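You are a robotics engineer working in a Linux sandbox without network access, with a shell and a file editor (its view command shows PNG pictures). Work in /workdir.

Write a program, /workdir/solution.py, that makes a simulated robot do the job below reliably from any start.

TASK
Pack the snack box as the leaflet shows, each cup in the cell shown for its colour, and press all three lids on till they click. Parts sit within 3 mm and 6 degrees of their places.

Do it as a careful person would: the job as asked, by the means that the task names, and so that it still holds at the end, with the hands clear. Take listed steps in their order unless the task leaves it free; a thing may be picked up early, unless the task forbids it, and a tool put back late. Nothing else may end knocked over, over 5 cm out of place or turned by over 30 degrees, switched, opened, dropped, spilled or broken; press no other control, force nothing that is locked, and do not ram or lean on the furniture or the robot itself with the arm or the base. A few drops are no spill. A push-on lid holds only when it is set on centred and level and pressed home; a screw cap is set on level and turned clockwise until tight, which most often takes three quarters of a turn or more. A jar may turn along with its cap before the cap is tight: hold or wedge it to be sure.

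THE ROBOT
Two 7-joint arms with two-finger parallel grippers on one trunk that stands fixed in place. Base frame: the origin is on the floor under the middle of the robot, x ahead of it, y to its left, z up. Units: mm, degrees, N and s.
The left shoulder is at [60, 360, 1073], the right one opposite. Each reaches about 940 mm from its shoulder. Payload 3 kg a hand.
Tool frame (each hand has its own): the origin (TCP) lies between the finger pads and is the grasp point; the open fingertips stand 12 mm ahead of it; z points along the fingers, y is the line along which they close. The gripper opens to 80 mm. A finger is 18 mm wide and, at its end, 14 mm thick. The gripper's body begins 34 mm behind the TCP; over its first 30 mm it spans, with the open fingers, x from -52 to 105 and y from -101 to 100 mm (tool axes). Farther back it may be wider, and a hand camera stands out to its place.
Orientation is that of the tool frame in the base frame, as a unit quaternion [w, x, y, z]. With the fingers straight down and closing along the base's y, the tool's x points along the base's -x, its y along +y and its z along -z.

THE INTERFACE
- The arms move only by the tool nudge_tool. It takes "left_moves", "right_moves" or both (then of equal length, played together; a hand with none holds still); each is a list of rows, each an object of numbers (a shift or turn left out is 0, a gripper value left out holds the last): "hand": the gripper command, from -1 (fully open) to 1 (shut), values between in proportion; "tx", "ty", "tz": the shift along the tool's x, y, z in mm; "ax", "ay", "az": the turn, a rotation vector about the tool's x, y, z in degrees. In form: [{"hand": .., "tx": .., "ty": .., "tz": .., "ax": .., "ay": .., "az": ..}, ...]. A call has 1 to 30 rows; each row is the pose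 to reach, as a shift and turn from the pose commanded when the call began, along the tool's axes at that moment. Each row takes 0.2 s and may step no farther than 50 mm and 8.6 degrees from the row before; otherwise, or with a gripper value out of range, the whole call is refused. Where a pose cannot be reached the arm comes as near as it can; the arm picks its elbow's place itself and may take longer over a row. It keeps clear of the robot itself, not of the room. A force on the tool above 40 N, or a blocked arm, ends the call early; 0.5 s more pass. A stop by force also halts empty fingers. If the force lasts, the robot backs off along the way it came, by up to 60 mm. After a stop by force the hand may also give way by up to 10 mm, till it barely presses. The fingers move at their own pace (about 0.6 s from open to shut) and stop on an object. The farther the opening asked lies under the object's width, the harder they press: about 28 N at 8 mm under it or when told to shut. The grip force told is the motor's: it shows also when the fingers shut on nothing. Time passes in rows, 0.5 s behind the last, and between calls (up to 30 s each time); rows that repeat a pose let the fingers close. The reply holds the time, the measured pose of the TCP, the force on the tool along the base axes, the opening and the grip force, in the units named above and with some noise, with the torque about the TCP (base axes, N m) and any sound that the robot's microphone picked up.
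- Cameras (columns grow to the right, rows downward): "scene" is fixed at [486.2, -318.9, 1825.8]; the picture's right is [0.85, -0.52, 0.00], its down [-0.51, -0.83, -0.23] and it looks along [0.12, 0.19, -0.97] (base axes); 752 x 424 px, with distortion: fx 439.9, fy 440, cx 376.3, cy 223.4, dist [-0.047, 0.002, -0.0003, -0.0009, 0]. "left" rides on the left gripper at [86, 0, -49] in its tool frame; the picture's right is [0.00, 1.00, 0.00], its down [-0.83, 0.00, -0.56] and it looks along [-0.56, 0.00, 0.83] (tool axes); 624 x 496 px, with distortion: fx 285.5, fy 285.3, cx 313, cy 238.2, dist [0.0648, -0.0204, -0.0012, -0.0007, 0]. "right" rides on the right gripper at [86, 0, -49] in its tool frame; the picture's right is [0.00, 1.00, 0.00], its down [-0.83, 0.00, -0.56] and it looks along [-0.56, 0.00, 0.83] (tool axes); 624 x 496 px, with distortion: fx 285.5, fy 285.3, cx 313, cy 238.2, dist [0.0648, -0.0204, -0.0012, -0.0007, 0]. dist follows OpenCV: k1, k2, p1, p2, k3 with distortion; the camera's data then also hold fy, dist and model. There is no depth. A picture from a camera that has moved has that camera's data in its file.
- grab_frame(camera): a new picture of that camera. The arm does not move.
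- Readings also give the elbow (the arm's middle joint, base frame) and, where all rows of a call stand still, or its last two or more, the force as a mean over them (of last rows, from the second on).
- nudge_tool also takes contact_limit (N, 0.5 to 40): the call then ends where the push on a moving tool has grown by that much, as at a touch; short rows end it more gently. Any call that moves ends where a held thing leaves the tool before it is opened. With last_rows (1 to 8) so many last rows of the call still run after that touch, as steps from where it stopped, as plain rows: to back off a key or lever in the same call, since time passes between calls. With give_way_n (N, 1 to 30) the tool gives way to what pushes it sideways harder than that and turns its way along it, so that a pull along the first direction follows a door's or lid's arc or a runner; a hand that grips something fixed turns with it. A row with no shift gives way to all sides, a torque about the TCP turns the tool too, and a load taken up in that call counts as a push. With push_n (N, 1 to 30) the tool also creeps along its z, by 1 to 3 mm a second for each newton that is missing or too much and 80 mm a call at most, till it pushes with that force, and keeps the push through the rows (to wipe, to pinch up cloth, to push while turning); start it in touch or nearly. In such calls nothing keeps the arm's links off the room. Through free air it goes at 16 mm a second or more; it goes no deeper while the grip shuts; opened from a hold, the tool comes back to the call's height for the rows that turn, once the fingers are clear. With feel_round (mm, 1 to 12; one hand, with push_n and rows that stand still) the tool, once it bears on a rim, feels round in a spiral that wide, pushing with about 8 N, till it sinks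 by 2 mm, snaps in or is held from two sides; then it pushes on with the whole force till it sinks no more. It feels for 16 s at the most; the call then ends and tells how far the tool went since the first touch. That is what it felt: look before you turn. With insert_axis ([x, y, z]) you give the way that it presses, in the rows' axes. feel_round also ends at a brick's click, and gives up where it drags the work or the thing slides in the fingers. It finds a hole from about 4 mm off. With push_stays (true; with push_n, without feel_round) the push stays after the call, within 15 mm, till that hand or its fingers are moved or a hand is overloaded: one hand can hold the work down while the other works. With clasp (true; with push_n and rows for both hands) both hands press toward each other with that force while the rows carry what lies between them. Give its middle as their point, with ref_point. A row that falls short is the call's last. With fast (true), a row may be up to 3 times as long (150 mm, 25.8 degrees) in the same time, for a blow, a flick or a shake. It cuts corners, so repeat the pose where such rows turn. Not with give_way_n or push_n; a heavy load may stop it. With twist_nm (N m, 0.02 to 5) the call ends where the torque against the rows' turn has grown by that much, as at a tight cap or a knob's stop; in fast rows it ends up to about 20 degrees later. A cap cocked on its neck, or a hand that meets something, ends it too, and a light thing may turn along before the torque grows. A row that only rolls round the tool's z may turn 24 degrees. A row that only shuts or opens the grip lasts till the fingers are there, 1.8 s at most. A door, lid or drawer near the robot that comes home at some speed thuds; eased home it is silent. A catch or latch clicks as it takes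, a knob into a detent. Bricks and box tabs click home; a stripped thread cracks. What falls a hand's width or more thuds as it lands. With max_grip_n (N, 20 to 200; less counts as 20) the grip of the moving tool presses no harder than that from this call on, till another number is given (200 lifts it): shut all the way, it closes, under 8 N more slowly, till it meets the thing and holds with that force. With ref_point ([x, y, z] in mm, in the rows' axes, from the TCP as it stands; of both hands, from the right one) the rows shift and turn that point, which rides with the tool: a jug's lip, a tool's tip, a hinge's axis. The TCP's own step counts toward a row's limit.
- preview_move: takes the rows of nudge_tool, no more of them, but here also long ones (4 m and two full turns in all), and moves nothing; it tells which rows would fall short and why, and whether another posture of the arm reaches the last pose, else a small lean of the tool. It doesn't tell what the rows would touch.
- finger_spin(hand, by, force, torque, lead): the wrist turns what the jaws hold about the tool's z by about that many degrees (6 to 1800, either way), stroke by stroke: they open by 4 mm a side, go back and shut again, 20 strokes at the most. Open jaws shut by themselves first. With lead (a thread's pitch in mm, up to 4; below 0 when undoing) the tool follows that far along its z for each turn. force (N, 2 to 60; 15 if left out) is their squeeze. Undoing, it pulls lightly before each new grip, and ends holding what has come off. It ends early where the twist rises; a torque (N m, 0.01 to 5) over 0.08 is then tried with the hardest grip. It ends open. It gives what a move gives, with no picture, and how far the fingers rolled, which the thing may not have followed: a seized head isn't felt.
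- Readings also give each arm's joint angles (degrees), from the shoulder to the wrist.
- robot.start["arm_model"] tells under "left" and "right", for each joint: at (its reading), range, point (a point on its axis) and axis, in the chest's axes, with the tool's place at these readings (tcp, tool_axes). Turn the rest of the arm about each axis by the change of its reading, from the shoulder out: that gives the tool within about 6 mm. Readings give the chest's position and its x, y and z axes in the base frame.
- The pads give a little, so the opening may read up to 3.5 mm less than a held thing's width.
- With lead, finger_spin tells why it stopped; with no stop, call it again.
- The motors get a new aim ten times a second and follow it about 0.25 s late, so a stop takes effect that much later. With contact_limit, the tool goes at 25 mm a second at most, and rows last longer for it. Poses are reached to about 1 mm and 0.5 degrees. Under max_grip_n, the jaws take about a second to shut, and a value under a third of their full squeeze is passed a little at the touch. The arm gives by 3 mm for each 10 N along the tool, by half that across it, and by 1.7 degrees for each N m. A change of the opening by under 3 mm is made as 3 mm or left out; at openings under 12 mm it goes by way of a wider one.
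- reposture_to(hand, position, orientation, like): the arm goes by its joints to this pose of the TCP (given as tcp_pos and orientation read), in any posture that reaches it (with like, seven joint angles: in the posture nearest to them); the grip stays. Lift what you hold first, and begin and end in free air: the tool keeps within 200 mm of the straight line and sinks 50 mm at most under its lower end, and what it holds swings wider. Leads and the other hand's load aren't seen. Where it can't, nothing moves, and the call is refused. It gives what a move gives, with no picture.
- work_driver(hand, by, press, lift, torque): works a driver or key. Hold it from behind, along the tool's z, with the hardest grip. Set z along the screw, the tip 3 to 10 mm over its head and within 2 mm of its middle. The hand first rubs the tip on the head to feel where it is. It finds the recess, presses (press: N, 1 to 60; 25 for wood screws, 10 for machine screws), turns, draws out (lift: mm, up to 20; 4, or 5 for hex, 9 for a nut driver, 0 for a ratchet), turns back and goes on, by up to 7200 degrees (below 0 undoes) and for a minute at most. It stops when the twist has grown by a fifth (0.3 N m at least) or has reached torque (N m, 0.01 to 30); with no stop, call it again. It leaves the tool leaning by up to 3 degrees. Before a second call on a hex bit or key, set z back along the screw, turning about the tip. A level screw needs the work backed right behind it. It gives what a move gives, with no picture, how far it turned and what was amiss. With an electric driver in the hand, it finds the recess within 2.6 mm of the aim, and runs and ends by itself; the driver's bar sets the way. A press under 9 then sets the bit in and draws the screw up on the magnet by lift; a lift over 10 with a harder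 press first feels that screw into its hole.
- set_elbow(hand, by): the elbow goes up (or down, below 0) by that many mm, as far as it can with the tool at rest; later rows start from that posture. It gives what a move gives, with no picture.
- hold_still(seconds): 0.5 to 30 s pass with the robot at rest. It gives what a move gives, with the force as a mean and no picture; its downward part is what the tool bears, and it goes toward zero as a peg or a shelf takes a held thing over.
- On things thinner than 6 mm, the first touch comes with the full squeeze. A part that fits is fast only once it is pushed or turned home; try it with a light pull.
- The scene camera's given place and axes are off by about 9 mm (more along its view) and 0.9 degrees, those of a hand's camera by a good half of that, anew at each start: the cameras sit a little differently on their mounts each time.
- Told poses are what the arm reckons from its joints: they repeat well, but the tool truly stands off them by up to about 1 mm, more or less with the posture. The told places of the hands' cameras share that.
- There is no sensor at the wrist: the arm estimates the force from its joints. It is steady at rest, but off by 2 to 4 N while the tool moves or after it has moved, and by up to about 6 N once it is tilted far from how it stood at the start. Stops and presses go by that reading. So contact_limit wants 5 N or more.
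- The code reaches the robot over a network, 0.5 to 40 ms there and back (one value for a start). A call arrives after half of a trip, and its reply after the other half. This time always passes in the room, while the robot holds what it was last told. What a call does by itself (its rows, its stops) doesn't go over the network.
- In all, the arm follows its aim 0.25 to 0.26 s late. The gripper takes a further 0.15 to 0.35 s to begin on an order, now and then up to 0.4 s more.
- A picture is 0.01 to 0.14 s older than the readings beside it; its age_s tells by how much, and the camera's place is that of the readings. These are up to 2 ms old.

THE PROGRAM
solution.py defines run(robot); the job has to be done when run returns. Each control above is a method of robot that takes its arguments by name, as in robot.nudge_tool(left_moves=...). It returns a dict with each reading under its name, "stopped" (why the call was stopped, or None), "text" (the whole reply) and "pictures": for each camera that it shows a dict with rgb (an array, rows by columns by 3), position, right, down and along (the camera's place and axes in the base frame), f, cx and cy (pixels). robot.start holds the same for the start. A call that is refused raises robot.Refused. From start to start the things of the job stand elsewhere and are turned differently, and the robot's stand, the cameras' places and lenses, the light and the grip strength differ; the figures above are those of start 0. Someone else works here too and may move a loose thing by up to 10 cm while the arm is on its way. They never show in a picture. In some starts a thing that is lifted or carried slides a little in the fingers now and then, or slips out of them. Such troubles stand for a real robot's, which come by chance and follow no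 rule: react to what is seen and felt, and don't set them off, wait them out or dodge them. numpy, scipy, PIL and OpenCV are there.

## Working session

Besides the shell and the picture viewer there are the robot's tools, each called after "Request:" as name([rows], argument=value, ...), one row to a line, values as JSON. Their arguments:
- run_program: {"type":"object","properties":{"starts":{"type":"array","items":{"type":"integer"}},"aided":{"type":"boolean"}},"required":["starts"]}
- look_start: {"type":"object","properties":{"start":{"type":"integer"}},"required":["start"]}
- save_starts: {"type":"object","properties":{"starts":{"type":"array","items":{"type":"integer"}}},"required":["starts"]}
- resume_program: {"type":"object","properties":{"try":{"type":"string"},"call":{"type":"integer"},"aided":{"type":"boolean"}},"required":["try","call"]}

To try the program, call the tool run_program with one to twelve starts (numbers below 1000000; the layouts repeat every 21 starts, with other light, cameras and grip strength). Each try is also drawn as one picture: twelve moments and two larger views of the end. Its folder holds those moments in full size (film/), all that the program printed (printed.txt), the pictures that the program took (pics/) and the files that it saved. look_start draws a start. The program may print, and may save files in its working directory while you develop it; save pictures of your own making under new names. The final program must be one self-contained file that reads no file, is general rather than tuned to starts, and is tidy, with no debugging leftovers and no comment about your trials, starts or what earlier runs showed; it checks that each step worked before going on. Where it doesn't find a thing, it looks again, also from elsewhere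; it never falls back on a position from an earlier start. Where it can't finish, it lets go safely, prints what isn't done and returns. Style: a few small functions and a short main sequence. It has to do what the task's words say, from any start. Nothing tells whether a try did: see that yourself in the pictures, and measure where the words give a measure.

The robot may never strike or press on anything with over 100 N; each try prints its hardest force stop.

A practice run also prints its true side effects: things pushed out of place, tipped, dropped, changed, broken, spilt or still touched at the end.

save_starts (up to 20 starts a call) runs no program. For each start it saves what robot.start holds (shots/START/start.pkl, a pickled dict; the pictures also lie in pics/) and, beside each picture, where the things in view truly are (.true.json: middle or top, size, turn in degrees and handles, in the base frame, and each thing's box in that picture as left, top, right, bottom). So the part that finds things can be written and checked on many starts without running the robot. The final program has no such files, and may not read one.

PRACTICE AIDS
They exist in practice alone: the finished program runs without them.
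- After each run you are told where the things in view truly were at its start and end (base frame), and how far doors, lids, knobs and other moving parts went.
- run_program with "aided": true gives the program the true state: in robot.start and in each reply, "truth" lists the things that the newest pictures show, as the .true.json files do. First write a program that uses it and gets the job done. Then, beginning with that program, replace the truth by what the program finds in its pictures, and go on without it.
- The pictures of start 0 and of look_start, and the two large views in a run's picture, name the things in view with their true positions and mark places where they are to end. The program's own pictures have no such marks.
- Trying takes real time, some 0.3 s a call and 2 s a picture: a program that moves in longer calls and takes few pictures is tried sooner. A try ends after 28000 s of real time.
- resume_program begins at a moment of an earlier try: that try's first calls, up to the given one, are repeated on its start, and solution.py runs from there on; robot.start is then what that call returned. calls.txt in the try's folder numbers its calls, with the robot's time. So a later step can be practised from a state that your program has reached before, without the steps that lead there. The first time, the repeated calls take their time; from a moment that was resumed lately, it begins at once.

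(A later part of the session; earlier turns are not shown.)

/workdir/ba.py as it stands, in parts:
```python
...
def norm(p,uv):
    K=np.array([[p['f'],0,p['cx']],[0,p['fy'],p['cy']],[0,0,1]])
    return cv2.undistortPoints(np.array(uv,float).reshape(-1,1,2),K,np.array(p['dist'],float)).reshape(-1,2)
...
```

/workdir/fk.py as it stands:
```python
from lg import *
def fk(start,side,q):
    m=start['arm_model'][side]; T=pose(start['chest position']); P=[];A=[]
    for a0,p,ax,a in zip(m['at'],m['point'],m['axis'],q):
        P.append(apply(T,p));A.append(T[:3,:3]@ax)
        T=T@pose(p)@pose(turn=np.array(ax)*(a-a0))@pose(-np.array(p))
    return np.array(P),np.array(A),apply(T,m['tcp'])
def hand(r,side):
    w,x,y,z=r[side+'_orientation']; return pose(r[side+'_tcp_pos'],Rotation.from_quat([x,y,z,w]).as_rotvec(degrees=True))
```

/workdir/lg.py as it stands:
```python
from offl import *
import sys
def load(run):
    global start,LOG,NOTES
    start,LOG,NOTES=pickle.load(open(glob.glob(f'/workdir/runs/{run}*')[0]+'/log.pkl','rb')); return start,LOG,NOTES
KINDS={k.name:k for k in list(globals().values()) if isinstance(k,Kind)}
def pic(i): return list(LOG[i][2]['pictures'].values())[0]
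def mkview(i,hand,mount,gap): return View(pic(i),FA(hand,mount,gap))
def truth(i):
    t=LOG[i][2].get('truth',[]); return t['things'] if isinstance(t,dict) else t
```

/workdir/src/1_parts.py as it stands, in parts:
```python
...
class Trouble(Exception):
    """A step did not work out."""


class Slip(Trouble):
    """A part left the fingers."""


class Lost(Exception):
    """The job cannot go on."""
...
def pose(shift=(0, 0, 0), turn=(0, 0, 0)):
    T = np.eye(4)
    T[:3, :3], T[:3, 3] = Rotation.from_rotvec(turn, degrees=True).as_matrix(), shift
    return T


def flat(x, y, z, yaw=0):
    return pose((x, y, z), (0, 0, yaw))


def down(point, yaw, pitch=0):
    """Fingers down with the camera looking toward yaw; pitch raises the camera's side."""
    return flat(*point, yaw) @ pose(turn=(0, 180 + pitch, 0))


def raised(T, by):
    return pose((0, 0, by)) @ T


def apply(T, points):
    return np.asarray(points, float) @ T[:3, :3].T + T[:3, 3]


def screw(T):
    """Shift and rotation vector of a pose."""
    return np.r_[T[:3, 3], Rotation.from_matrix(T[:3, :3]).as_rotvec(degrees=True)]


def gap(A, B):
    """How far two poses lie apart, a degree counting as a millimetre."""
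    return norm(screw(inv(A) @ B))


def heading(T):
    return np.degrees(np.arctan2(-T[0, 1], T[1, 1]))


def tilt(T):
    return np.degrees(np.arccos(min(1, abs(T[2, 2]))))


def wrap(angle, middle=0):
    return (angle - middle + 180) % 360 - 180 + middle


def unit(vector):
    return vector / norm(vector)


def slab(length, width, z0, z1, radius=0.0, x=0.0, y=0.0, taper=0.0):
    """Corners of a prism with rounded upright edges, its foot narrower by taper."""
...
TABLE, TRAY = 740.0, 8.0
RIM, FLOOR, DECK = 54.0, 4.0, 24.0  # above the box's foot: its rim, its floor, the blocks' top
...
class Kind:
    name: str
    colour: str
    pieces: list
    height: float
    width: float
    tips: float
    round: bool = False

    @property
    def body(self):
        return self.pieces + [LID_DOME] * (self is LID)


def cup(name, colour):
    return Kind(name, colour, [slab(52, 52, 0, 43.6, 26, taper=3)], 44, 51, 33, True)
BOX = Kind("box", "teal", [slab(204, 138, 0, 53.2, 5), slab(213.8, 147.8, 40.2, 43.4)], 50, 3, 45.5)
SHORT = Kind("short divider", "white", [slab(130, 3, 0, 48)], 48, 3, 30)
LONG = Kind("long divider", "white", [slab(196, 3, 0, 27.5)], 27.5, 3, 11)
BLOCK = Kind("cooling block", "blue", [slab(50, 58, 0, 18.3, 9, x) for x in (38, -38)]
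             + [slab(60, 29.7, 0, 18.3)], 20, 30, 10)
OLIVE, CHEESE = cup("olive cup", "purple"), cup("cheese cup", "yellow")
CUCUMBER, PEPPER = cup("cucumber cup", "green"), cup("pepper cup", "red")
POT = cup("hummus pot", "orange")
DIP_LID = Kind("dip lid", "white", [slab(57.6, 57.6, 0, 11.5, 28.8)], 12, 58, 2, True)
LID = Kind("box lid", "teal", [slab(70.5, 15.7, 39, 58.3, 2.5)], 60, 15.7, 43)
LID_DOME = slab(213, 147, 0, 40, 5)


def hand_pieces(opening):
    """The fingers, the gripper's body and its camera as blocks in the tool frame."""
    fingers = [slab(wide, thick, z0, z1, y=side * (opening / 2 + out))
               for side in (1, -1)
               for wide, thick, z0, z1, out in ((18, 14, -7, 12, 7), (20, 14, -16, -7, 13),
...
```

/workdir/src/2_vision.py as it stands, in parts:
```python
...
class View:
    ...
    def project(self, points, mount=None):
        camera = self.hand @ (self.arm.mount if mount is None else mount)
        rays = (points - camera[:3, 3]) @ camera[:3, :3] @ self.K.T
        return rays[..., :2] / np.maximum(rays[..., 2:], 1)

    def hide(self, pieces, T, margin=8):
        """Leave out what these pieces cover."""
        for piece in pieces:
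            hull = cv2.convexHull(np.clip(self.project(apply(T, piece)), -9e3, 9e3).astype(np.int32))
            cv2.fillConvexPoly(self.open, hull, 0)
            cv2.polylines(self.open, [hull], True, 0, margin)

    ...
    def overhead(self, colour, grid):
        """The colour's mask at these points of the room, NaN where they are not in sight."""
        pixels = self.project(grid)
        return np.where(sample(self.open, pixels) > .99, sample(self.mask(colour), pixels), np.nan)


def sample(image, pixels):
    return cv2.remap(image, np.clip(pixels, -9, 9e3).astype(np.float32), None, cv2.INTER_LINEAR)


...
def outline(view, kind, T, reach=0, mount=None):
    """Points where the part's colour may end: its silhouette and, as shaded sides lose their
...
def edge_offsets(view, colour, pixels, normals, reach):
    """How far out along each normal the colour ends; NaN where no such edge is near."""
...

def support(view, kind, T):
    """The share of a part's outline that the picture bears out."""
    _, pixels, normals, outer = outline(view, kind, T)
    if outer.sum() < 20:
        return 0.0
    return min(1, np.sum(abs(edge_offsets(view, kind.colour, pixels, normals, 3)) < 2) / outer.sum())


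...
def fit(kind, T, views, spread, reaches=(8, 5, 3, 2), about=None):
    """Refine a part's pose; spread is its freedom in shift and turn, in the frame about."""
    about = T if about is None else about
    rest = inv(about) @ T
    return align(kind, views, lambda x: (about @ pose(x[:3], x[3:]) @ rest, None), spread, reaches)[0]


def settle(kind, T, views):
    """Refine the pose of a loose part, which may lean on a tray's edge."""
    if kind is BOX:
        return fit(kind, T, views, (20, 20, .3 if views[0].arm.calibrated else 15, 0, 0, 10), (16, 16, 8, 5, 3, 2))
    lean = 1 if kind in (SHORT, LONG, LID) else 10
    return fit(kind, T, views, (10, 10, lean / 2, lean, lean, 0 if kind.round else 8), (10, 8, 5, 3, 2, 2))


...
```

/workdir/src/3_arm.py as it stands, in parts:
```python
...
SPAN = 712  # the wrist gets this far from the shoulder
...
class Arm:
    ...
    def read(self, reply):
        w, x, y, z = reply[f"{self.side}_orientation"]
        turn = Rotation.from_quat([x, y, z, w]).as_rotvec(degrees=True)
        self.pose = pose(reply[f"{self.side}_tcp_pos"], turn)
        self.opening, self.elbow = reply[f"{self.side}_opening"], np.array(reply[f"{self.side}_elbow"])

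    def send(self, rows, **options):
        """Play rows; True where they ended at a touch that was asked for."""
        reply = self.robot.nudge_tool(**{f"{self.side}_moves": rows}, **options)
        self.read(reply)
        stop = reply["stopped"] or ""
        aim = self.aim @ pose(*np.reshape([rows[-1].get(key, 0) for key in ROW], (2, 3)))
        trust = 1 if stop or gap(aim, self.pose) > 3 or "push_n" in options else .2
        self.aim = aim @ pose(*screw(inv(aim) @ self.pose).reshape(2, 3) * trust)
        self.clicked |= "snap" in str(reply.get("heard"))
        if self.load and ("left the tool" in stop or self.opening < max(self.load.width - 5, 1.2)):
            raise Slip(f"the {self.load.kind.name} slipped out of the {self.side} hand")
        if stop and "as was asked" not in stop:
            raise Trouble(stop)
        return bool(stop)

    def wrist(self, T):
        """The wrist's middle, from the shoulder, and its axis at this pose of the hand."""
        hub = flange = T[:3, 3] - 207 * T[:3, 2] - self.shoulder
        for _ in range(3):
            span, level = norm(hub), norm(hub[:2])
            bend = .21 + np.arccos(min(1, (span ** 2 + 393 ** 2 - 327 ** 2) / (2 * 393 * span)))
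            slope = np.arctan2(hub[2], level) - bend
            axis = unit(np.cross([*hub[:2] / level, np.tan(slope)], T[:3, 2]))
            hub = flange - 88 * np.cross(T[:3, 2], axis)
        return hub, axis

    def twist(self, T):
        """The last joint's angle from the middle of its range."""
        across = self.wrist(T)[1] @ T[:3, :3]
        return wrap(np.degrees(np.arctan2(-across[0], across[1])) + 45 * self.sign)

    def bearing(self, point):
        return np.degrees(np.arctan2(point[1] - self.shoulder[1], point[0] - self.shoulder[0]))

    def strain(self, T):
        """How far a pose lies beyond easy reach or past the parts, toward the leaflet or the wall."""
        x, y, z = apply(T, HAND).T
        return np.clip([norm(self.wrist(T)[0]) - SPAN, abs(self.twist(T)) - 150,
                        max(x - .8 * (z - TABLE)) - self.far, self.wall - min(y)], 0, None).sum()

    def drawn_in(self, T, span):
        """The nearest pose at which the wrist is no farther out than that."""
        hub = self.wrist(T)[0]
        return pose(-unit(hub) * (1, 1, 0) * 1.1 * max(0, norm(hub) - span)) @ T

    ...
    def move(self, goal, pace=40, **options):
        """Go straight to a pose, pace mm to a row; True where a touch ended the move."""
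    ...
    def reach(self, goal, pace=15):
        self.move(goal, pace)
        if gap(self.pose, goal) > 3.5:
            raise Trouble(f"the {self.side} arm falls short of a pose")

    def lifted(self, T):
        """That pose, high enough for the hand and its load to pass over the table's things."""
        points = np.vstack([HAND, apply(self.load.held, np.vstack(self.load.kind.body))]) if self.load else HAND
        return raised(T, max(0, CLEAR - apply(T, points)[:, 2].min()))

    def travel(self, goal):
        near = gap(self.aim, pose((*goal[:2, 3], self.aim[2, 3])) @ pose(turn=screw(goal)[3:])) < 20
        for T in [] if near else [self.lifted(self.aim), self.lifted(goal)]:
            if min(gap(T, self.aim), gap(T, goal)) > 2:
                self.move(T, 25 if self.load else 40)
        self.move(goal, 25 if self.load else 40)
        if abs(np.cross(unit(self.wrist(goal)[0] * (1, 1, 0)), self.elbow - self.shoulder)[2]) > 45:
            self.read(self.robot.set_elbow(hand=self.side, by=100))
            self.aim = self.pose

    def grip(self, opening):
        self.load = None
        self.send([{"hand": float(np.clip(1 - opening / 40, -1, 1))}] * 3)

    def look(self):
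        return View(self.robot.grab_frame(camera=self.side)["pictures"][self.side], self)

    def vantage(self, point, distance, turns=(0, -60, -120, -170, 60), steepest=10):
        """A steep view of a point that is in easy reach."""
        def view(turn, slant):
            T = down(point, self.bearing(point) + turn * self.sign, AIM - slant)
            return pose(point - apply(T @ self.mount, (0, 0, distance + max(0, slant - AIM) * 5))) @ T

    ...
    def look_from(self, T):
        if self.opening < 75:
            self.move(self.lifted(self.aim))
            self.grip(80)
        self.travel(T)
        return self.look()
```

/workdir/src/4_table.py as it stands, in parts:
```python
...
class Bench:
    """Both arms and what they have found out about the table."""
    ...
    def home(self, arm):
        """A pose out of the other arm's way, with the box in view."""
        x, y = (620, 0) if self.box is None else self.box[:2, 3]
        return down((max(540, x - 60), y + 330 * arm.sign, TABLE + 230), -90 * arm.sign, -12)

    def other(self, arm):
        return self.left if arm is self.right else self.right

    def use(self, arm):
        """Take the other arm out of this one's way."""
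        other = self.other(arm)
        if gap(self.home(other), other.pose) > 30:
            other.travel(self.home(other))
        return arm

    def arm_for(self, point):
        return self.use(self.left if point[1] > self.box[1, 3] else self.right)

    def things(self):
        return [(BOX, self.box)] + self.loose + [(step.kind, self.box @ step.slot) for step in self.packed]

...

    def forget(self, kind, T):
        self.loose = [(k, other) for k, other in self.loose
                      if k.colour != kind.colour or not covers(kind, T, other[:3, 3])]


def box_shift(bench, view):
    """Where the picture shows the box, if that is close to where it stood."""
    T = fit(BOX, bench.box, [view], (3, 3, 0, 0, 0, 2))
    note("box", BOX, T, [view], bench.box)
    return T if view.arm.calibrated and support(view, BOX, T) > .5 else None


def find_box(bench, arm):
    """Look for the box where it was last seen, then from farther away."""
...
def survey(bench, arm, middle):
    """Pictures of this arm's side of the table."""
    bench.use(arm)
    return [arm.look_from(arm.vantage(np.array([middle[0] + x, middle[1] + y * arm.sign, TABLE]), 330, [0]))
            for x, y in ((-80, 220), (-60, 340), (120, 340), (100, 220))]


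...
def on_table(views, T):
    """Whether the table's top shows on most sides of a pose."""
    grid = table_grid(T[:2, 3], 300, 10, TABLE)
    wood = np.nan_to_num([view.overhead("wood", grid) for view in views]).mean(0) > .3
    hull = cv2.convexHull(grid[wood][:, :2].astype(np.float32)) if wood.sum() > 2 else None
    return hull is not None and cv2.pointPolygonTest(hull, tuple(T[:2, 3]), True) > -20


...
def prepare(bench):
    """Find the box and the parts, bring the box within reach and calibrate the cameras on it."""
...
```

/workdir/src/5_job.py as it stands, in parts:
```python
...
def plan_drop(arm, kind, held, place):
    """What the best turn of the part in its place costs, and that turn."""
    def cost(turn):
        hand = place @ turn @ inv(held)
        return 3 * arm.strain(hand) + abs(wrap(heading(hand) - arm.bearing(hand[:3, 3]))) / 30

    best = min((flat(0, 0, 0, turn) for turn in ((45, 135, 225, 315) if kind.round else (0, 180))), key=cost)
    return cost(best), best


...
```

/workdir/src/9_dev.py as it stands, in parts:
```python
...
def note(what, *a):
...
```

```bash
cd /workdir && cp -r src tmp/src_010 && python3 - <<'E'
import re
def sub(f,a,b):
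    s=open(f).read(); assert s.count(a)==1,(f,a,s.count(a)); open(f,'w').write(s.replace(a,b))
f='src/1_parts.py'
sub(f,'''class Slip(Trouble):
    """A part left the fingers."""


''','')
sub(f,'''def apply(T, points):''','''def backed(T, by):
    return T @ pose((0, 0, -by))


def apply(T, points):''')
sub(f,"min(1, abs(T[2, 2]))","np.clip(T[2, 2], -1, 1)")
sub(f,'''def wrap(angle''','''def azimuth(vector):
    return np.degrees(np.arctan2(vector[1], vector[0]))


def wrap(angle''')
sub(f,'''    round: bool = False

''','''    round: bool = False
    notches: tuple = ()

    @property
    def middle(self):
        return pose((0, 0, self.height / 2))

''')
sub(f,'48, 3, 30)','48, 3, 30, notches=[(0, 0, 42)])')
sub(f,'27.5, 3, 11)','27.5, 3, 11, notches=[(33, 0, 6), (-33, 0, 6)])')
sub(f,'''LID_DOME = slab(213, 147, 0, 40, 5)
''','''LID_DOME = slab(213, 147, 0, 40, 5)
DIVIDERS, CUPS, LIDS = (SHORT, LONG), (OLIVE, CHEESE, CUCUMBER, PEPPER, POT), (DIP_LID, LID)


def centre(kind, T):
    return (T @ kind.middle)[:3, 3]
''')
f='src/2_vision.py'
s=open(f).read()
s=s[:s.index('def settle(')]+'''def levelled(kind, T):
    """The pose with a nearly upright axis made upright, or None where the part leans."""
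    turn = np.cross(np.round(T[2, :3] / 1.9), T[2, :3])
    if abs(T[2, :3]).max() < np.cos(np.radians(4)):
        return None
    return T @ kind.middle @ pose(turn=np.degrees(turn)) @ inv(kind.middle)


def slid_along(kind, T, views):
    """Move a divider's pose along its length to where most of its outline is borne out."""
    def score(T):
        return sum(2 * found - total for found, total in (evidence(view, kind, T) for view in views))

    return max((T @ pose((x, 0, 0)) for x in sorted(range(-64, 65, 4), key=abs)), key=score)


def settle(kind, T, views):
    """Refine the pose of a loose part, which may lean on something."""
    if kind is BOX:
        return fit(kind, T, views, (20, 20, .3 if views[0].arm.calibrated else 15, 0, 0, 10), (16, 16, 8, 5, 3, 2))
    lean = 1 if (kind in DIVIDERS or kind is LID) and tilt(T) < 4 else 10
    spread = (10, 10, lean / 2, lean, lean, 0 if kind.round else 8)
    T = fit(kind, T, views, spread, (10, 8, 5, 3, 2), T @ kind.middle)
    if kind in DIVIDERS:
        T = slid_along(kind, T, views)
    level = levelled(kind, T)
    if level is None:
        return fit(kind, T, views, spread, (5, 3, 2), T @ kind.middle)
    return fit(kind, level, views, (5, 5, lean / 4, 0, 0, 0 if kind.round else 3), (5, 3, 2), pose(centre(kind, level)))


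def stencil(kind, T, cell):
    """Weights that respond to the border of a part seen from above."""
    pieces = [apply(T, piece)[:, :2] for piece in kind.pieces]
    half = int((norm(np.vstack(pieces), axis=1).max() + 7) / cell)
    top = np.zeros((2 * half + 1,) * 2, np.uint8)
    for piece in pieces:
        cv2.fillConvexPoly(top, cv2.convexHull(((piece / cell + half) * 16).astype(np.int32)), 1, shift=4)
    band = cv2.getStructuringElement(cv2.MORPH_ELLIPSE, (7, 7))
    inner, outer = top - cv2.erode(top, band), cv2.dilate(top, band) - top
    return (inner / inner.sum() - outer / outer.sum()).astype(np.float32)


def table_grid(middle, radius, cell, z):
    x, y = np.meshgrid(*(np.arange(m - radius, m + radius, cell) for m in middle[:2]))
    return np.dstack([x, y, np.full(x.shape, z)])


def candidates(kind, views, middle, radius, rest, count=8):
    """Rough poses at which the pictures suggest a part that rests like that."""
    cell, standing = 3 if kind is BOX else 1.5, tilt(rest) < 45
    grid = table_grid(middle, radius, cell, apply(rest, (0, 0, kind.height))[2])
    seen = np.array([view.overhead(kind.colour, grid) for view in views])
    top = (np.nansum(seen, 0) / np.isfinite(seen).sum(0).clip(1)).astype(np.float32)
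    yaws = [0] if kind.round and standing else np.arange(-90, 90, 2 if kind.width < 5 and standing else 6)
    scores = np.array([cv2.filter2D(top, -1, stencil(kind, flat(0, 0, 0, yaw) @ rest, cell)) for yaw in yaws])
    score = scores.max(0)
    for _ in range(count):
        at = np.unravel_index(score.argmax(), score.shape)
        if score[at] < .15:
            break
        yield flat(*grid[at][:2], 0, yaws[scores[:, at[0], at[1]].argmax()]) @ rest
        score[norm(grid - grid[at], axis=2) < 25] = 0


def belief(kind, T, views):
    shares = [support(view, kind, T) for view in views if in_sight(view, kind, T)] or [0]
    return np.mean(shares) / 2 + max(shares) / 2


def detect(kinds, views, middle, radius, foot=TABLE + TRAY):
    """The standing parts of these kinds that the pictures show, as (kind, pose), the surest first."""
    found = [(kind, settle(kind, T, views))
             for kind in kinds for T in candidates(kind, views, middle, radius, flat(0, 0, foot))]
    found = [(belief(kind, T, views), kind, T) for kind, T in found
             if kind is BOX or abs(T[2, 3] - foot) < 14]
    parts = []
    for share, kind, T in sorted(found, key=lambda item: -item[0]):
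        if share > .62 and not any(covers(*part, T[:3, 3]) for part in parts):
            parts.append((kind, T))
    return parts


def stray_poses(kind, views, middle, radius):
    """Poses that a part may have come to: standing or lying, on the table or on other things."""
    half = np.vstack(kind.pieces)[:, 1].max()
    lying = pose((0, 0, half), (88, 0, 0)) @ inv(kind.middle)
    for rest, ground in product([np.eye(4)] + [lying] * (kind not in LIDS), (4, 30, 56)):
        turns = [(0, 0, 0)] + [(0, 180, 0)] * (kind in CUPS and rest is not lying)
        turns += [(0, turn, 0) for turn in (90, 180, 270) if kind in CUPS and rest is lying]
        for T, turn in product(candidates(kind, views, middle, radius, raised(rest, TABLE + ground), 3), turns):
            T = T @ kind.middle @ pose(turn=turn)
            yield settle(kind, fit(kind, T @ inv(kind.middle), views, [15] * 6, (20, 14, 10, 6, 4), T), views)


def right_way_up(kind, T, views):
    """Of a fallen divider's two poses, the one that has the notches where the pictures do."""
    def filled(T):
        return np.nansum([view.overhead("white", apply(T, [kind.notches])) for view in views])

    return min(T, T @ pose((0, 0, kind.height), (180, 0, 0)), key=filled) if kind.notches and tilt(T) > 20 else T


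def in_sight(view, kind, T):
    corners = view.project(apply(T, np.vstack(kind.pieces)))
    return sample(view.open, corners[None]).mean() > .7


def covers(kind, T, point):
    """Whether a point lies over a standing part or just beside it."""
    return np.all(abs(apply(inv(T), point)[:2]) < np.vstack(kind.pieces).max(0)[:2] + 15)
'''
open(f,'w').write(s)
sub(f,'''def support(view, kind, T):
    """The share of a part's outline that the picture bears out."""
    _, pixels, normals, outer = outline(view, kind, T)
    if outer.sum() < 20:
        return 0.0
    return min(1, np.sum(abs(edge_offsets(view, kind.colour, pixels, normals, 3)) < 2) / outer.sum())
''','''def evidence(view, kind, T):
    """How many outline points the picture bears out, and how many it should."""
    _, pixels, normals, outer = outline(view, kind, T)
    if outer.sum() < 20:
        return 0, 1
    return min(outer.sum(), np.sum(abs(edge_offsets(view, kind.colour, pixels, normals, 3)) < 2)), outer.sum()


def support(view, kind, T):
    return np.divide(*evidence(view, kind, T))
''')
f='src/3_arm.py'
sub(f,'''        if self.load and ("left the tool" in stop or self.opening < max(self.load.width - 5, 1.2)):
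            raise Slip(f"the {self.load.kind.name} slipped out of the {self.side} hand")''',
'''        if self.load and ("left the tool" in stop or self.opening < max(self.load.width - 5, 1.2)):
            self.load = None
            raise Trouble(f"it slipped out of the {self.side} hand", self.pose[:3, 3])''')
sub(f,'''        """The wrist's middle, from the shoulder, and its axis at this pose of the hand."""''','''        """The wrist's middle, from the shoulder, its axis and the forearm's direction at this pose."""''')
sub(f,'''            axis = unit(np.cross([*hub[:2] / level, np.tan(slope)], T[:3, 2]))
''','''            forearm = unit(np.array([*hub[:2] / level, np.tan(slope)]))
            axis = unit(np.cross(forearm, T[:3, 2]))
''')
sub(f,"        return hub, axis\n","        return hub, axis, forearm\n")
sub(f,"np.degrees(np.arctan2(point[1] - self.shoulder[1], point[0] - self.shoulder[0]))","azimuth(point[:2] - self.shoulder[:2])")
sub(f,'''        return np.clip([norm(self.wrist(T)[0]) - SPAN, abs(self.twist(T)) - 150,
''','''        hub, axis, forearm = self.wrist(T)
        bend, swivel = np.degrees(np.arccos(np.clip(
            [forearm @ T[:3, 2], axis @ unit(np.cross((0, 0, 1), hub))], -1, 1)))
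        return np.clip([norm(hub) - SPAN, abs(self.twist(T)) - 150, 3 * (26 - bend), swivel - 110,
''')
sub(f,'''        self.move(goal, 25 if self.load else 40)
        if abs(''','''        self.move(goal, 25 if self.load else 40)
        if self.joints[5] < 12:
            self.unwind(goal)
        if abs(''')
sub(f,'''    def grip(self, opening):''','''    def unwind(self, goal):
        """Bring a wrist that has flipped over back to its usual posture."""
        high = raised(self.lifted(goal), 80)
        self.move(raised(self.aim, 80))
        x, y, z, w = Rotation.from_matrix(high[:3, :3]).as_quat()
        self.read(self.robot.reposture_to(hand=self.side, position=high[:3, 3].tolist(), orientation=[w, x, y, z],
                                          like=list(self.robot.start[f"{self.side}_joint angles"])))
        self.aim = self.pose
        self.move(goal, 25)

    def grip(self, opening):''')
sub(f,'''np.array(reply[f"{self.side}_elbow"])
''','''np.array(reply[f"{self.side}_elbow"])
        self.joints = reply[f"{self.side}_joint angles"]
''')
sub('src/1_parts.py','''    """A step did not work out."""
''','''    """A step did not work out; point is where its part may be looked for."""

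    def __init__(self, text, point=None):
        super().__init__(text)
        self.point = point
''')
f='src/4_table.py'
sub(f,"y + 330 * arm.sign","y + 20 + 350 * arm.sign")
sub(f,"(3, 3, 0, 0, 0, 2))","(3, 3, 0, 0, 0, 1), (8, 5, 3, 2, 2))")
sub(f,'''    def forget(self, kind, T):
        self.loose = [(k, other) for k, other in self.loose
                      if k.colour != kind.colour or not covers(kind, T, other[:3, 3])]
''','''    def forget(self, kind, T):
        self.loose = [(k, other) for k, other in self.loose
                      if k.colour != kind.colour or not covers(kind, T, other[:3, 3])]
''')
E
cat > t10.py <<'E'
from fk import *
for run,n in (('010_start7',82),('010_start7',86),('010_start13',24),('010_start13',82),('010_start13',110)):
    start,LOG,NOTES=load(run); what,name,T,vs=NOTES[n]; kind=KINDS[name]; views=[mkview(*v) for v in vs]; t=time.time()
    c=sorted([(belief(kind,P,views),P) for P in stray_poses(kind,views,T[:2,3],250)],key=lambda a:-a[0])
    print(run,name,len(c),round(time.time()-t),[(t['centre'],t['yaw'],t['tilt']) for t in truth(vs[1][0]) if t['name'].endswith(name)])
    for b,P in c[:7]:
        P=right_way_up(kind,P,views); print('   ',round(b,2),centre(kind,P).round(1),P[:3,2],round(tilt(P)))
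E
python3 t10.py
```

```text
010_start7 cucumber cup 28 2 [([561.0, -257.0, 764.0], -82.0, 87)]
    0.99 [ 561.6 -257.7  763. ] [-0.99 -0.14  0.05] 87
    0.99 [ 561.5 -257.7  763. ] [-0.99 -0.14  0.05] 87
    0.99 [ 561.5 -257.7  763. ] [-0.99 -0.14  0.05] 87
    0.99 [ 562.3 -257.6  762.7] [-0.99 -0.15  0.  ] 90
    0.99 [ 562.3 -257.6  762.7] [-0.99 -0.15  0.  ] 90
    0.99 [ 562.3 -257.6  762.7] [-0.99 -0.15  0.  ] 90
    0.83 [ 561.7 -257.6  762.5] [ 0.99  0.14 -0.04] 92
010_start7 pepper cup 34 2 [([711.0, -346.0, 772.0], -47.0, 86)]
    1.0 [ 711.3 -346.4  771.9] [ 0.13 -0.99  0.07] 86
    1.0 [ 711.3 -346.4  771.8] [ 0.13 -0.99  0.07] 86
    1.0 [ 711.3 -346.4  771.9] [ 0.13 -0.99  0.07] 86
    1.0 [ 711.3 -346.4  771.9] [ 0.13 -0.99  0.07] 86
    1.0 [ 711.3 -346.4  771.8] [ 0.13 -0.99  0.07] 86
    0.81 [ 710.7 -346.1  774.9] [-0.13  0.99 -0.07] 94
    0.81 [ 710.7 -346.1  774.9] [-0.13  0.99 -0.07] 94
010_start13 short divider 18 4 [([692.0, -3.0, 768.0], 90.0, 0), ([630.0, -15.0, 772.0], 123.0, 78)]
    0.99 [629.6 -14.3 772.4] [-0.86 -0.45  0.23] 77
    0.99 [629.6 -14.3 772.4] [-0.86 -0.45  0.23] 77
    0.99 [629.6 -14.3 772.4] [-0.86 -0.45  0.23] 77
    0.99 [629.6 -14.3 772.4] [-0.86 -0.45  0.23] 77
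    0.91 [692.2  -3.1 767.7] [ 0. -0.  1.] 0
    0.79 [ 646.9 -220.7  766.9] [-0.02  0.31  0.95] 18
    0.79 [ 646.9 -220.8  766.7] [-0.02  0.31  0.95] 18
010_start13 cucumber cup 18 2 [([613.0, -373.0, 770.0], -82.0, 0)]
    1.0 [ 612.6 -372.9  771.1] [-0. -0.  1.] 0
    1.0 [ 612.6 -372.9  771.1] [-0. -0.  1.] 0
    1.0 [ 612.6 -372.9  771.1] [ 0. -0.  1.] 0
    0.85 [ 604.5 -373.6  812.9] [ 0.31  0.02 -0.95] 162
    0.85 [ 604.6 -373.4  813.1] [ 0.31  0.01 -0.95] 162
    0.75 [ 608.9 -373.4  813.4] [ 0.13  0.02 -0.99] 172
    0.56 [ 614.9 -372.6  764.6] [ 0.99  0.03 -0.13] 98
010_start13 hummus pot 16 2 [([666.0, 32.0, 788.0], 109.0, 3), ([782.0, -450.0, 770.0], -83.0, 0)]
    1.0 [ 781.9 -449.3  770.5] [ 0. -0.  1.] 0
    1.0 [ 781.9 -449.3  770.5] [ 0. -0.  1.] 0
    0.76 [ 777.3 -448.8  812.6] [ 0.17 -0.02 -0.99] 170
    0.74 [ 777.9 -448.7  812.3] [ 0.15 -0.02 -0.99] 171
    0.56 [ 784.2 -449.   764.7] [ 0.99  0.07 -0.13] 97
    0.56 [ 779.8 -449.   783.1] [-1.    0.06 -0.01] 90
    0.55 [ 784.3 -449.3  763.9] [ 0.99 -0.05 -0.14] 98
```

```bash
cd /workdir && rm src/5_job.py && cat > src/5_grasp.py <<'E'

# ---------------------------------------------------------------- choosing a hold

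def edges(pieces):
    """Points along the rims and sides of prisms."""
    points = []
    for piece in pieces:
        rings = piece.reshape(2, -1, 3)
        for a, b in zip(rings.swapaxes(0, 1), np.roll(rings, 1, axis=1).swapaxes(0, 1)):
            rims = np.linspace(a, b, 1 + int(norm(a[1] - b[1]) / 4), endpoint=False)
            points.append(np.linspace(rims[:, 0], rims[:, 1], 3).reshape(-1, 3))
    return np.vstack(points)


def clearance(hand, opening, obstacles):
    """The hand's least distance from the obstacles, negative where it hits one."""
    points = apply(inv(hand), obstacles[norm(obstacles - hand[:3, 3], axis=1) < 160])
    return min(np.maximum(piece.min(0) - points, points - piece.max(0)).max(1).min(initial=50)
               for piece in hand_pieces(opening))


def awkwardness(bench, arm, hand, width, obstacles):
    """What speaks against closing the fingers at this pose."""
    hub, axis, _ = arm.wrist(hand)
    offsets = obstacles - arm.shoulder - hub
    along = offsets @ axis
    wrist = np.maximum(norm(offsets - np.outer(along, axis), axis=1) - 60, abs(along - 37) - 100).min()
    body = apply(hand, np.vstack(hand_pieces(0)[6:]))[:, 2].min() - TABLE - TRAY
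    room = min(wrist, body, clearance(hand, width + 16, obstacles))
    return (4 * arm.strain(hand) + 3 * max(0, 6 - room) + 20 * max(0, -room) + abs(arm.twist(hand)) / 90
            + 25 * sum(gap(hand, tried) < 12 for tried in bench.tried))


def hold(kind, pitch=0, aside=0):
    """The hand's pose on a part that it holds from above."""
    return down((-aside, 0, kind.tips + overhang(pitch)), 0, pitch)


def overhang(pitch):
    """How far the fingertips of a pitched hand reach below its grasp point."""
    return 12 * np.cos(np.radians(pitch)) + 9 * abs(np.sin(np.radians(pitch)))


def plan_drop(arm, kind, held, place):
    """What the best turn of the part in its place costs, and that turn."""
    def cost(turn):
        hand = place @ turn @ inv(held)
        return 3 * arm.strain(hand) + abs(wrap(heading(hand) - arm.bearing(hand[:3, 3]))) / 30

    best = min((flat(0, 0, 0, turn) for turn in ((45, 135, 225, 315) if kind.round else (0, 180))), key=cost)
    return cost(best), best


def top_holds(bench, arm, step, asides):
    """Holds from above, each with what it costs to set the part down with it."""
    kind = step.kind
    holds = [(hold(kind, pitch, aside), .3 * pitch + aside / 8)
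             for pitch in range(0, 45 if kind.round else 25, 5) for aside in asides]
    return [(grasp, cost + plan_drop(arm, kind, inv(grasp), bench.box @ step.slot)[0]) for grasp, cost in holds]


def plan_grasp(bench, arm, step, T):
    """The part's pose, turned as suits the hand, and the hold that leaves the hand most room."""
    kind, obstacles = step.kind, bench.obstacles()

    def cost(choice):
        turn, (grasp, drop) = choice
        hand = T @ flat(0, 0, 0, turn) @ grasp
        return (awkwardness(bench, arm, hand, kind.width, obstacles) + drop
                + 15 * abs(hand[2, 1]) + 15 * max(0, -hand[2, 0]))

    choice = min(product(range(0, 360, 10 if kind.round else 180),
                         top_holds(bench, arm, step, [16 * (kind is LONG)])), key=cost)
    note("grasp", choice[0], round(np.degrees(np.arcsin(choice[1][0][2, 0]))), round(cost(choice)))
    if cost(choice) > HOPELESS:
        raise Lost(f"the {kind.name} is out of the hands' reach")
    return T @ flat(0, 0, 0, choice[0]), choice[1][0]


def side_holds(kind, T):
    """Poses of a hand that takes up a fallen cup near its foot, or a divider by its edges."""
    for flip, pitch in product((0, 180), (0, 15, 30, 45)):
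        if kind.round:
            yield down(apply(T, (0, 0, 14)), azimuth(T[:3, 2]) + flip, pitch), 48
            continue
        for x in (-56, -40, 40, 56):
            ends = apply(T, [(x, 0, 0), (x, 0, kind.height)])
            point = (*ends[:, :2].mean(0), ends[:, 2].min() - 4.5 + overhang(pitch))
            yield down(point, azimuth(T[:3, 0]) + flip, pitch), norm(np.diff(ends[:, :2], axis=0))


def meetings(bench, giver, side, grasp):
    """Poses of a part in the air at which the two holds lean apart, each toward its own arm."""
    across, up = unit(grasp[:3, 2] - side[:3, 2]) * giver.sign, -unit(grasp[:3, 2] + side[:3, 2])
    turn = np.eye(4)
    turn[:3, :3] = np.cross(across, up), across, up
    return [flat(x, bench.box[1, 3] + y * giver.sign, TABLE + 190, yaw) @ pose(turn=(0, lean, 0)) @ turn
            for x, y, yaw, lean in product((560, 620), (0, 110), (-30, 0, 30), (0, 20))]


def plan_handover(bench, giver, step, T):
    """The first hand's hold and its width, the second hand's hold and turn, and where they meet."""
    kind, taker, obstacles = step.kind, bench.other(giver), bench.obstacles()
    holds = top_holds(bench, taker, step, [0] if kind.round else [16 * (kind is LONG), 20])
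    sides = [(awkwardness(bench, giver, hand, width, obstacles), inv(T) @ hand, width)
             for hand, width in side_holds(kind, T)]
    plans = []
    for first, side, width in sorted(sides, key=lambda item: item[0])[:8]:
        fingers = apply(side, edges(hand_pieces(width + 16)))
        turns = azimuth(side[:3, 1]) + np.arange(0, 360, 90) if kind.round else (0, 180)
        for (grasp, drop), turn in product(holds, [flat(0, 0, 0, turn) for turn in turns]):
            room = clearance(turn @ grasp, kind.width + 16, fingers)
            if room > 3:
                plans += [(first + drop + max(0, 10 - room) + 10 * abs(side[2, 2])
                           + 4 * giver.strain(at @ side) + 4 * taker.strain(at @ turn @ grasp)
                           + taker.strain(backed(at @ turn @ grasp, 110)),
                           side, width, grasp, turn, at) for at in meetings(bench, giver, side, turn @ grasp)]
    cost, *plan = min(plans, key=lambda plan: plan[0], default=[np.inf])
    note("handover", round(cost, 1), [round(s[0]) for s in sides], *[screw(p) for p in plan if np.ndim(p)])
    if cost > HOPELESS:
        raise Lost(f"the fallen {kind.name} is out of the hands' reach")
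    return plan
E
cat > src/6_job.py <<'E'

# ---------------------------------------------------------------- finding and picking

@dataclass
class Load:
    """A part in the fingers: its pose in the tool frame, and the hand's pose that puts it back."""
    kind: Kind
    width: float
    held: np.ndarray
    source: np.ndarray
    seen: np.ndarray = None


@dataclass(eq=False)
class Step:
    """A part, its place in the box's frame, and from how far above that it is let go."""
    kind: Kind
    slot: np.ndarray
    drop: float = 1
    pot: "Step" = None
    clicked: bool = False


def stray(bench, kind, views, middle, radius):
    """The pose of a part of this kind that the pictures show and that is not yet accounted for."""
    for view, (other, T) in product(views, bench.things()[1:]):
        if other.colour == kind.colour:
            view.hide(other.pieces, T)
    note("search", kind, flat(*middle[:2], TABLE), views)
    found = [T for T in stray_poses(kind, views, middle, radius) if TABLE - 4 < centre(kind, T)[2] < TABLE + 110]
    for T in sorted(found, key=lambda T: -belief(kind, T, views)):
        if belief(kind, T, views) > .62 and on_table(views, T):
            note("stray", kind, right_way_up(kind, T, views), views)
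            return right_way_up(kind, T, views)
    return None


def search(bench, kind, point):
    """Look for a part from three sides of the point where it was lost, then all over the table."""
    arm, middle = bench.arm_for(point), bench.box[:2, 3]
    views = [arm.look_from(arm.vantage(np.array([*point[:2], TABLE + 20]), 280, [turn], 15))
             for turn in (50, 0, -60)]
    T = stray(bench, kind, views, point, 250)
    for arm in (arm, bench.other(arm)):
        if T is None:
            T = stray(bench, kind, survey(bench, arm, middle), middle + (30, 250 * arm.sign), 380)
    if T is None:
        raise Lost(f"the {kind.name} is not to be seen")
    return T


def locate(bench, kind):
    """The arm that is to fetch a part of this kind, its view of it and the part's pose."""
    known = [n for n, (other, _) in enumerate(bench.loose) if other is kind]
    if not known:
        raise Trouble("it has not been found yet", bench.box[:3, 3])
    _, guess = bench.loose.pop(min(known, key=lambda n: 10 * tilt(bench.loose[n][1])
                                   + norm(bench.loose[n][1][:2, 3] - bench.box[:2, 3])))
    bench.missing = centre(kind, guess)
    arm = bench.arm_for(bench.missing)
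    if bench.looker is not arm:
        find_box(bench, arm)
    view = arm.look_from(arm.vantage(bench.missing, 200 + kind.height / 2))
    T = settle(kind, guess, [view])
    note("locate", kind, T, [view], guess)
    if support(view, kind, T) < (.6 if kind is LID else .5):
        raise Trouble("it is no longer where it was")
    return arm, view, T


def in_hand(arm, view, kind, held):
    """A divider's pose in the tool frame as the camera shows it."""
    T = fit(kind, arm.pose @ held, [view], (1, .4, 6, .4, 6, .4), (20, 12, 8, 5, 3, 2, 2), about=arm.pose)
    note("held", kind, T, [view], arm.pose @ held)
    return inv(arm.pose) @ T


def seize(bench, arm, kind, T, grasp, width, first):
    """Look at a part once more from close by and close the fingers on it."""
    arm.travel(backed(T @ grasp, 55))
    views, other = [first, arm.look()], bench.other(arm)
    for view in views:
        view.hide(hand_pieces(other.opening), other.pose)
    T = settle(kind, T, views)
    note("pick", kind, T, views)
    if min(support(view, kind, T) for view in views) < (.55 if kind is LID else .4):
        raise Trouble("it is no longer where it was")
    goal = T @ grasp
    bench.tried.append(goal)
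    arm.grip(width + 16)
    arm.reach(backed(goal, 24))
    if arm.move(goal, 4, contact_limit=7) and gap(arm.pose, goal) > 6:
        raise Trouble("the fingers met something")
    arm.grip(width - 9)
    if abs(arm.opening - width) > 4 or arm.opening < 1.2:
        raise Trouble("the fingers missed it")
    bench.tried.pop()
    arm.load = Load(kind, arm.opening, inv(grasp), goal)


def hand_over(bench, giver, step, T, first):
    """Take up a fallen part and pass it to the other hand, which takes it from its top."""
    kind, taker = step.kind, bench.other(giver)
    side, width, grasp, turn, meeting = plan_handover(bench, giver, step, T)
    seize(bench, giver, kind, T, side, width, first)
    giver.move(raised(giver.aim, 110), 25)
    giver.travel(meeting @ side)
    first = taker.look_from(backed(meeting @ turn @ grasp, 110))
    seize(bench, taker, kind, meeting @ turn, grasp, kind.width, first)
    taker.load.source = taker.drawn_in(flat(*centre(kind, T)[:2], TABLE + TRAY, heading(taker.aim)) @ grasp, SPAN)
    giver.grip(width + 16)
    giver.move(backed(giver.aim, 70), 20)
    return bench.use(taker)


def pick(bench, step):
    """Take the step's part; gives the arm that holds it."""
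    kind = step.kind
    arm, first, T = locate(bench, kind)
    if tilt(T) > 40 and kind in CUPS or abs(T[2, 1]) > .5 and kind in DIVIDERS:
        arm = hand_over(bench, arm, step, T, first)
    else:
        seize(bench, arm, kind, *plan_grasp(bench, arm, step, T), kind.width, first)
    if kind in DIVIDERS:
        arm.load.seen = in_hand(arm, arm.look(), kind, arm.load.held)
    return arm


# ---------------------------------------------------------------- placing

def sight_box(bench, arm, view):
    """Check on the box from over it; the other hand looks where the load blocks the view."""
    load, watcher = arm.load, bench.other(arm)
    if load.kind in (BLOCK, LID):
        view = watcher.look()
    view.hide(hand_pieces(arm.opening), arm.pose, 12)
    view.hide(load.kind.body, arm.pose @ load.held, 14)
    T = box_shift(bench, view)
    if T is None or gap(T, bench.box) > 6:
        find_box(bench, bench.use(watcher))
        bench.use(arm)
        return False
    if view.arm is arm:
        bench.box = T
    return True


def ease_in(arm, kind, slot, held):
    """Dip one corner of a divider into its groove, take it to the wall and level the divider."""
    def hand(end, out, up, lean):
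        corner = end * kind.pieces[0][:, 0].max()
        return (slot @ pose((corner + end * out, 0, TABLE + RIM - slot[2, 3] + up))
                @ pose(turn=(0, end * lean * np.degrees(7.5 / abs(corner)), 0)) @ pose((-corner, 0, -7)) @ inv(held))

    end = min((1, -1), key=lambda end: arm.strain(hand(end, 0, 14, 1)))
    arm.reach(hand(end, -.3, 14, 1))
    return not any(arm.move(hand(end, *stage), 2, contact_limit=7)
                   for stage in ((-.3, 0, 1), (1.6, 0, 1), (1.6, 0, 0), (.6, -2, 0)))


def lower(arm, step, slot, held):
    """Take the held part down to where it is let go; False where something stopped it early."""
    goal = raised(slot, step.drop) @ inv(held)
    if step.kind in DIVIDERS and not ease_in(arm, step.kind, slot, held):
        return False
    if step.kind not in DIVIDERS:
        arm.reach(pose((*goal[:2, 3] - arm.aim[:2, 3], -5)) @ arm.aim @ pose(turn=screw(inv(arm.aim) @ goal)[3:]))
    touched = arm.move(goal, 4, contact_limit=7)
    note("short by", touched, screw(inv(goal) @ arm.pose))
    return not touched or arm.pose[2, 3] - goal[2, 3] < (1.5 if step.kind is BLOCK else 10)


def place(bench, arm, step):
    kind, load = step.kind, arm.load
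    held, turn = load.held, plan_drop(arm, kind, load.held, bench.box @ step.slot)[1]
    slot = (raised(step.pot.slot, 36) if step.pot else step.slot) @ turn
    for _ in range(4):
        arm.travel(raised(bench.box @ slot @ inv(held), RIM + 22 - slot[2, 3]))
        view = arm.look()
        if kind in DIVIDERS:
            seen = in_hand(arm, view, kind, load.seen)
            held = seen @ inv(load.seen) @ load.held if gap(seen, load.seen) > 2.5 else load.held
        if not sight_box(bench, arm, view):
            continue
        arm.clicked, height = False, arm.aim[2, 3]
        if lower(arm, step, bench.box @ slot, held):
            bench.missing = arm.pose[:3, 3]
            return release(arm)
        note("blocked", screw(inv(bench.box @ slot @ inv(held)) @ arm.pose))
        arm.move(raised(arm.aim, height - arm.aim[2, 3]), 10)
    raise Trouble("it does not go into its place")


def release(arm):
    arm.grip(arm.opening + (7 if arm.load and arm.load.kind is BLOCK else 10))
    arm.move(raised(arm.aim, 45), 15)


def let_go(bench):
    """Set down what a hand still holds, and lift the hands clear."""
    for arm in sorted(bench.arms, key=lambda arm: arm.load is not None):
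        if arm.load:
            bench.use(arm).travel(raised(arm.load.source, 40))
            arm.move(raised(arm.load.source, -10), 4, contact_limit=7)
            bench.missing = arm.pose[:3, 3]
        if arm.opening < 75:
            release(arm)


def press(bench, arm, step):
    """Push on a lid's middle with the shut fingers, harder and harder till it clicks."""
    slot = raised(step.pot.slot, 36) if step.pot else step.slot
    T = down(apply(bench.box @ slot, (0, 0, step.kind.height + 12)), heading(arm.pose))
    arm.grip(0)
    arm.reach(raised(T, 14))
    arm.move(raised(T, -4), 1, contact_limit=5)
    for force in (10, 15, 20, 25, 30, 30):
        if not arm.clicked:
            arm.send([{}] * 6, push_n=force)
            note("press", force, arm.clicked, arm.pose[2, 3] - T[2, 3])
    step.clicked = arm.clicked
    arm.move(raised(T, 30), 15)
    if not step.clicked:
        raise Trouble("it did not click")


# ---------------------------------------------------------------- checking

def inspect(bench, arm, step):
    """A picture of a packed part, and its pose in the box's frame."""
    kind, T = step.kind, bench.box @ step.slot
    top, across = apply(T, (0, 0, kind.height)), (heading(T) + 90 - arm.bearing(T[:3, 3])) * arm.sign
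    view = arm.look_from(arm.vantage(top, 200, (across, across + 180), 20) if kind in DIVIDERS
                         else arm.vantage(top, 200, steepest=0))
    box = box_shift(bench, view)
    if box is not None:
        bench.box, bench.looker = box, arm
    elif kind is not LID:
        view = find_box(bench, arm)
    spread = ((1, .3, 5, .3, 4, .3) if kind in DIVIDERS else (3, 3, 4, 3, 3, 3) if kind is BLOCK
              else (3, 3, .5, .5, .5, 3))
    T = fit(kind, bench.box @ step.slot, [view], spread)
    note("after", kind, T, [view], bench.box @ step.slot)
    return view, inv(bench.box) @ T


def seated(step, T):
    """Whether a pose in the box's frame is the step's place, near enough to be left or centred."""
    shift = abs(T[:3, 3] - step.slot[:3, 3])
    square = step.kind.round or abs(wrap(2 * (heading(T) - heading(step.slot)))) < 10
    return max(shift[:2]) < 8 and shift[2] < 4 and tilt(T) < 5 and square


def confirm(bench, arm, step):
    """Check that the part sits in its place, and slide a cup or a lidded pot to its cell's middle."""
    kind, bench.missing = step.kind, apply(bench.box, step.slot[:3, 3])
    for good in (1.3, 1.3, 1.8, 2.2, 2.8):
        view, T = inspect(bench, arm, step)
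        if support(view, kind, bench.box @ T) < (.7 if kind.round else .4) or not seated(step, T):
            raise Trouble("it does not sit in its place")
        error = bench.box[:3, :2] @ (T - step.slot)[:2, 3]
        if not kind.round or norm(error) < good:
            return
        note("centring", error)
        seize(bench, arm, kind, *plan_grasp(bench, arm, step, bench.box @ T), kind.width, view)
        arm.move(pose(-error) @ arm.aim, 1)
        release(arm)
    raise Trouble("it does not stay in its cell's middle")


def account_for(bench, step, T):
    """Note a part that was found again: as loose, or as packed where it sits in a place of its kind."""
    for other in STEPS:
        if (other.kind is step.kind and other not in bench.packed and seated(other, inv(bench.box) @ T)
                and (other.clicked or other.kind not in LIDS)):
            return bench.packed.append(other)
    bench.loose.append((step.kind, T))


# ---------------------------------------------------------------- the job

def pack(bench, step):
    """Get one part into its place, finding it again after each mishap."""
    for attempt in range(8):
        try:
            if attempt:
                let_go(bench)
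                account_for(bench, step, search(bench, step.kind, bench.missing))
            if step in bench.packed:
                return confirm(bench, bench.use(bench.looker), step) if step.kind.round else None
            arm = pick(bench, step)
            place(bench, arm, step)
            if step.kind in LIDS:
                press(bench, arm, step)
            confirm(bench, arm, step)
            return bench.packed.append(step)
        except Trouble as trouble:
            print(f"{step.kind.name}: {trouble}")
            bench.missing = bench.missing if trouble.point is None else trouble.point
            bench.packed = [other for other in bench.packed if other is not step]
    raise Lost(f"the {step.kind.name} could not be packed")


POTS = [Step(POT, flat(0, y, DECK)) for y in (33.3, -33.3)]
STEPS = ([Step(SHORT, flat(x, 0, FLOOR, 90)) for x in (33, -33)]
         + [Step(BLOCK, flat(x, 0, FLOOR, 90), drop) for x, drop in ((-66.3, 42), (0, 24), (66.3, 42))]
         + [Step(LONG, flat(0, 0, DECK))]
         + [Step(kind, flat(x, y, DECK)) for kind, x, y in (
             (OLIVE, -66.3, 33.3), (CHEESE, 66.3, -33.3), (CUCUMBER, 66.3, 33.3), (PEPPER, -66.3, -33.3))]
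         + POTS + [Step(DIP_LID, raised(pot.slot, 36), 2, pot) for pot in POTS]
         + [Step(LID, flat(0, 0, 45), 2)])


def run(robot):
    bench = Bench(robot)
    try:
        prepare(bench)
        for step in STEPS:
            pack(bench, step)
    except (Lost, Trouble, robot.Refused) as reason:
        print(f"Stopped, as {reason}. Not done:", ", ".join(s.kind.name for s in STEPS if s not in bench.packed))
    let_go(bench)
    for arm in bench.arms:
        arm.travel(bench.home(arm))
E
echo
```

```text
(no output)
```

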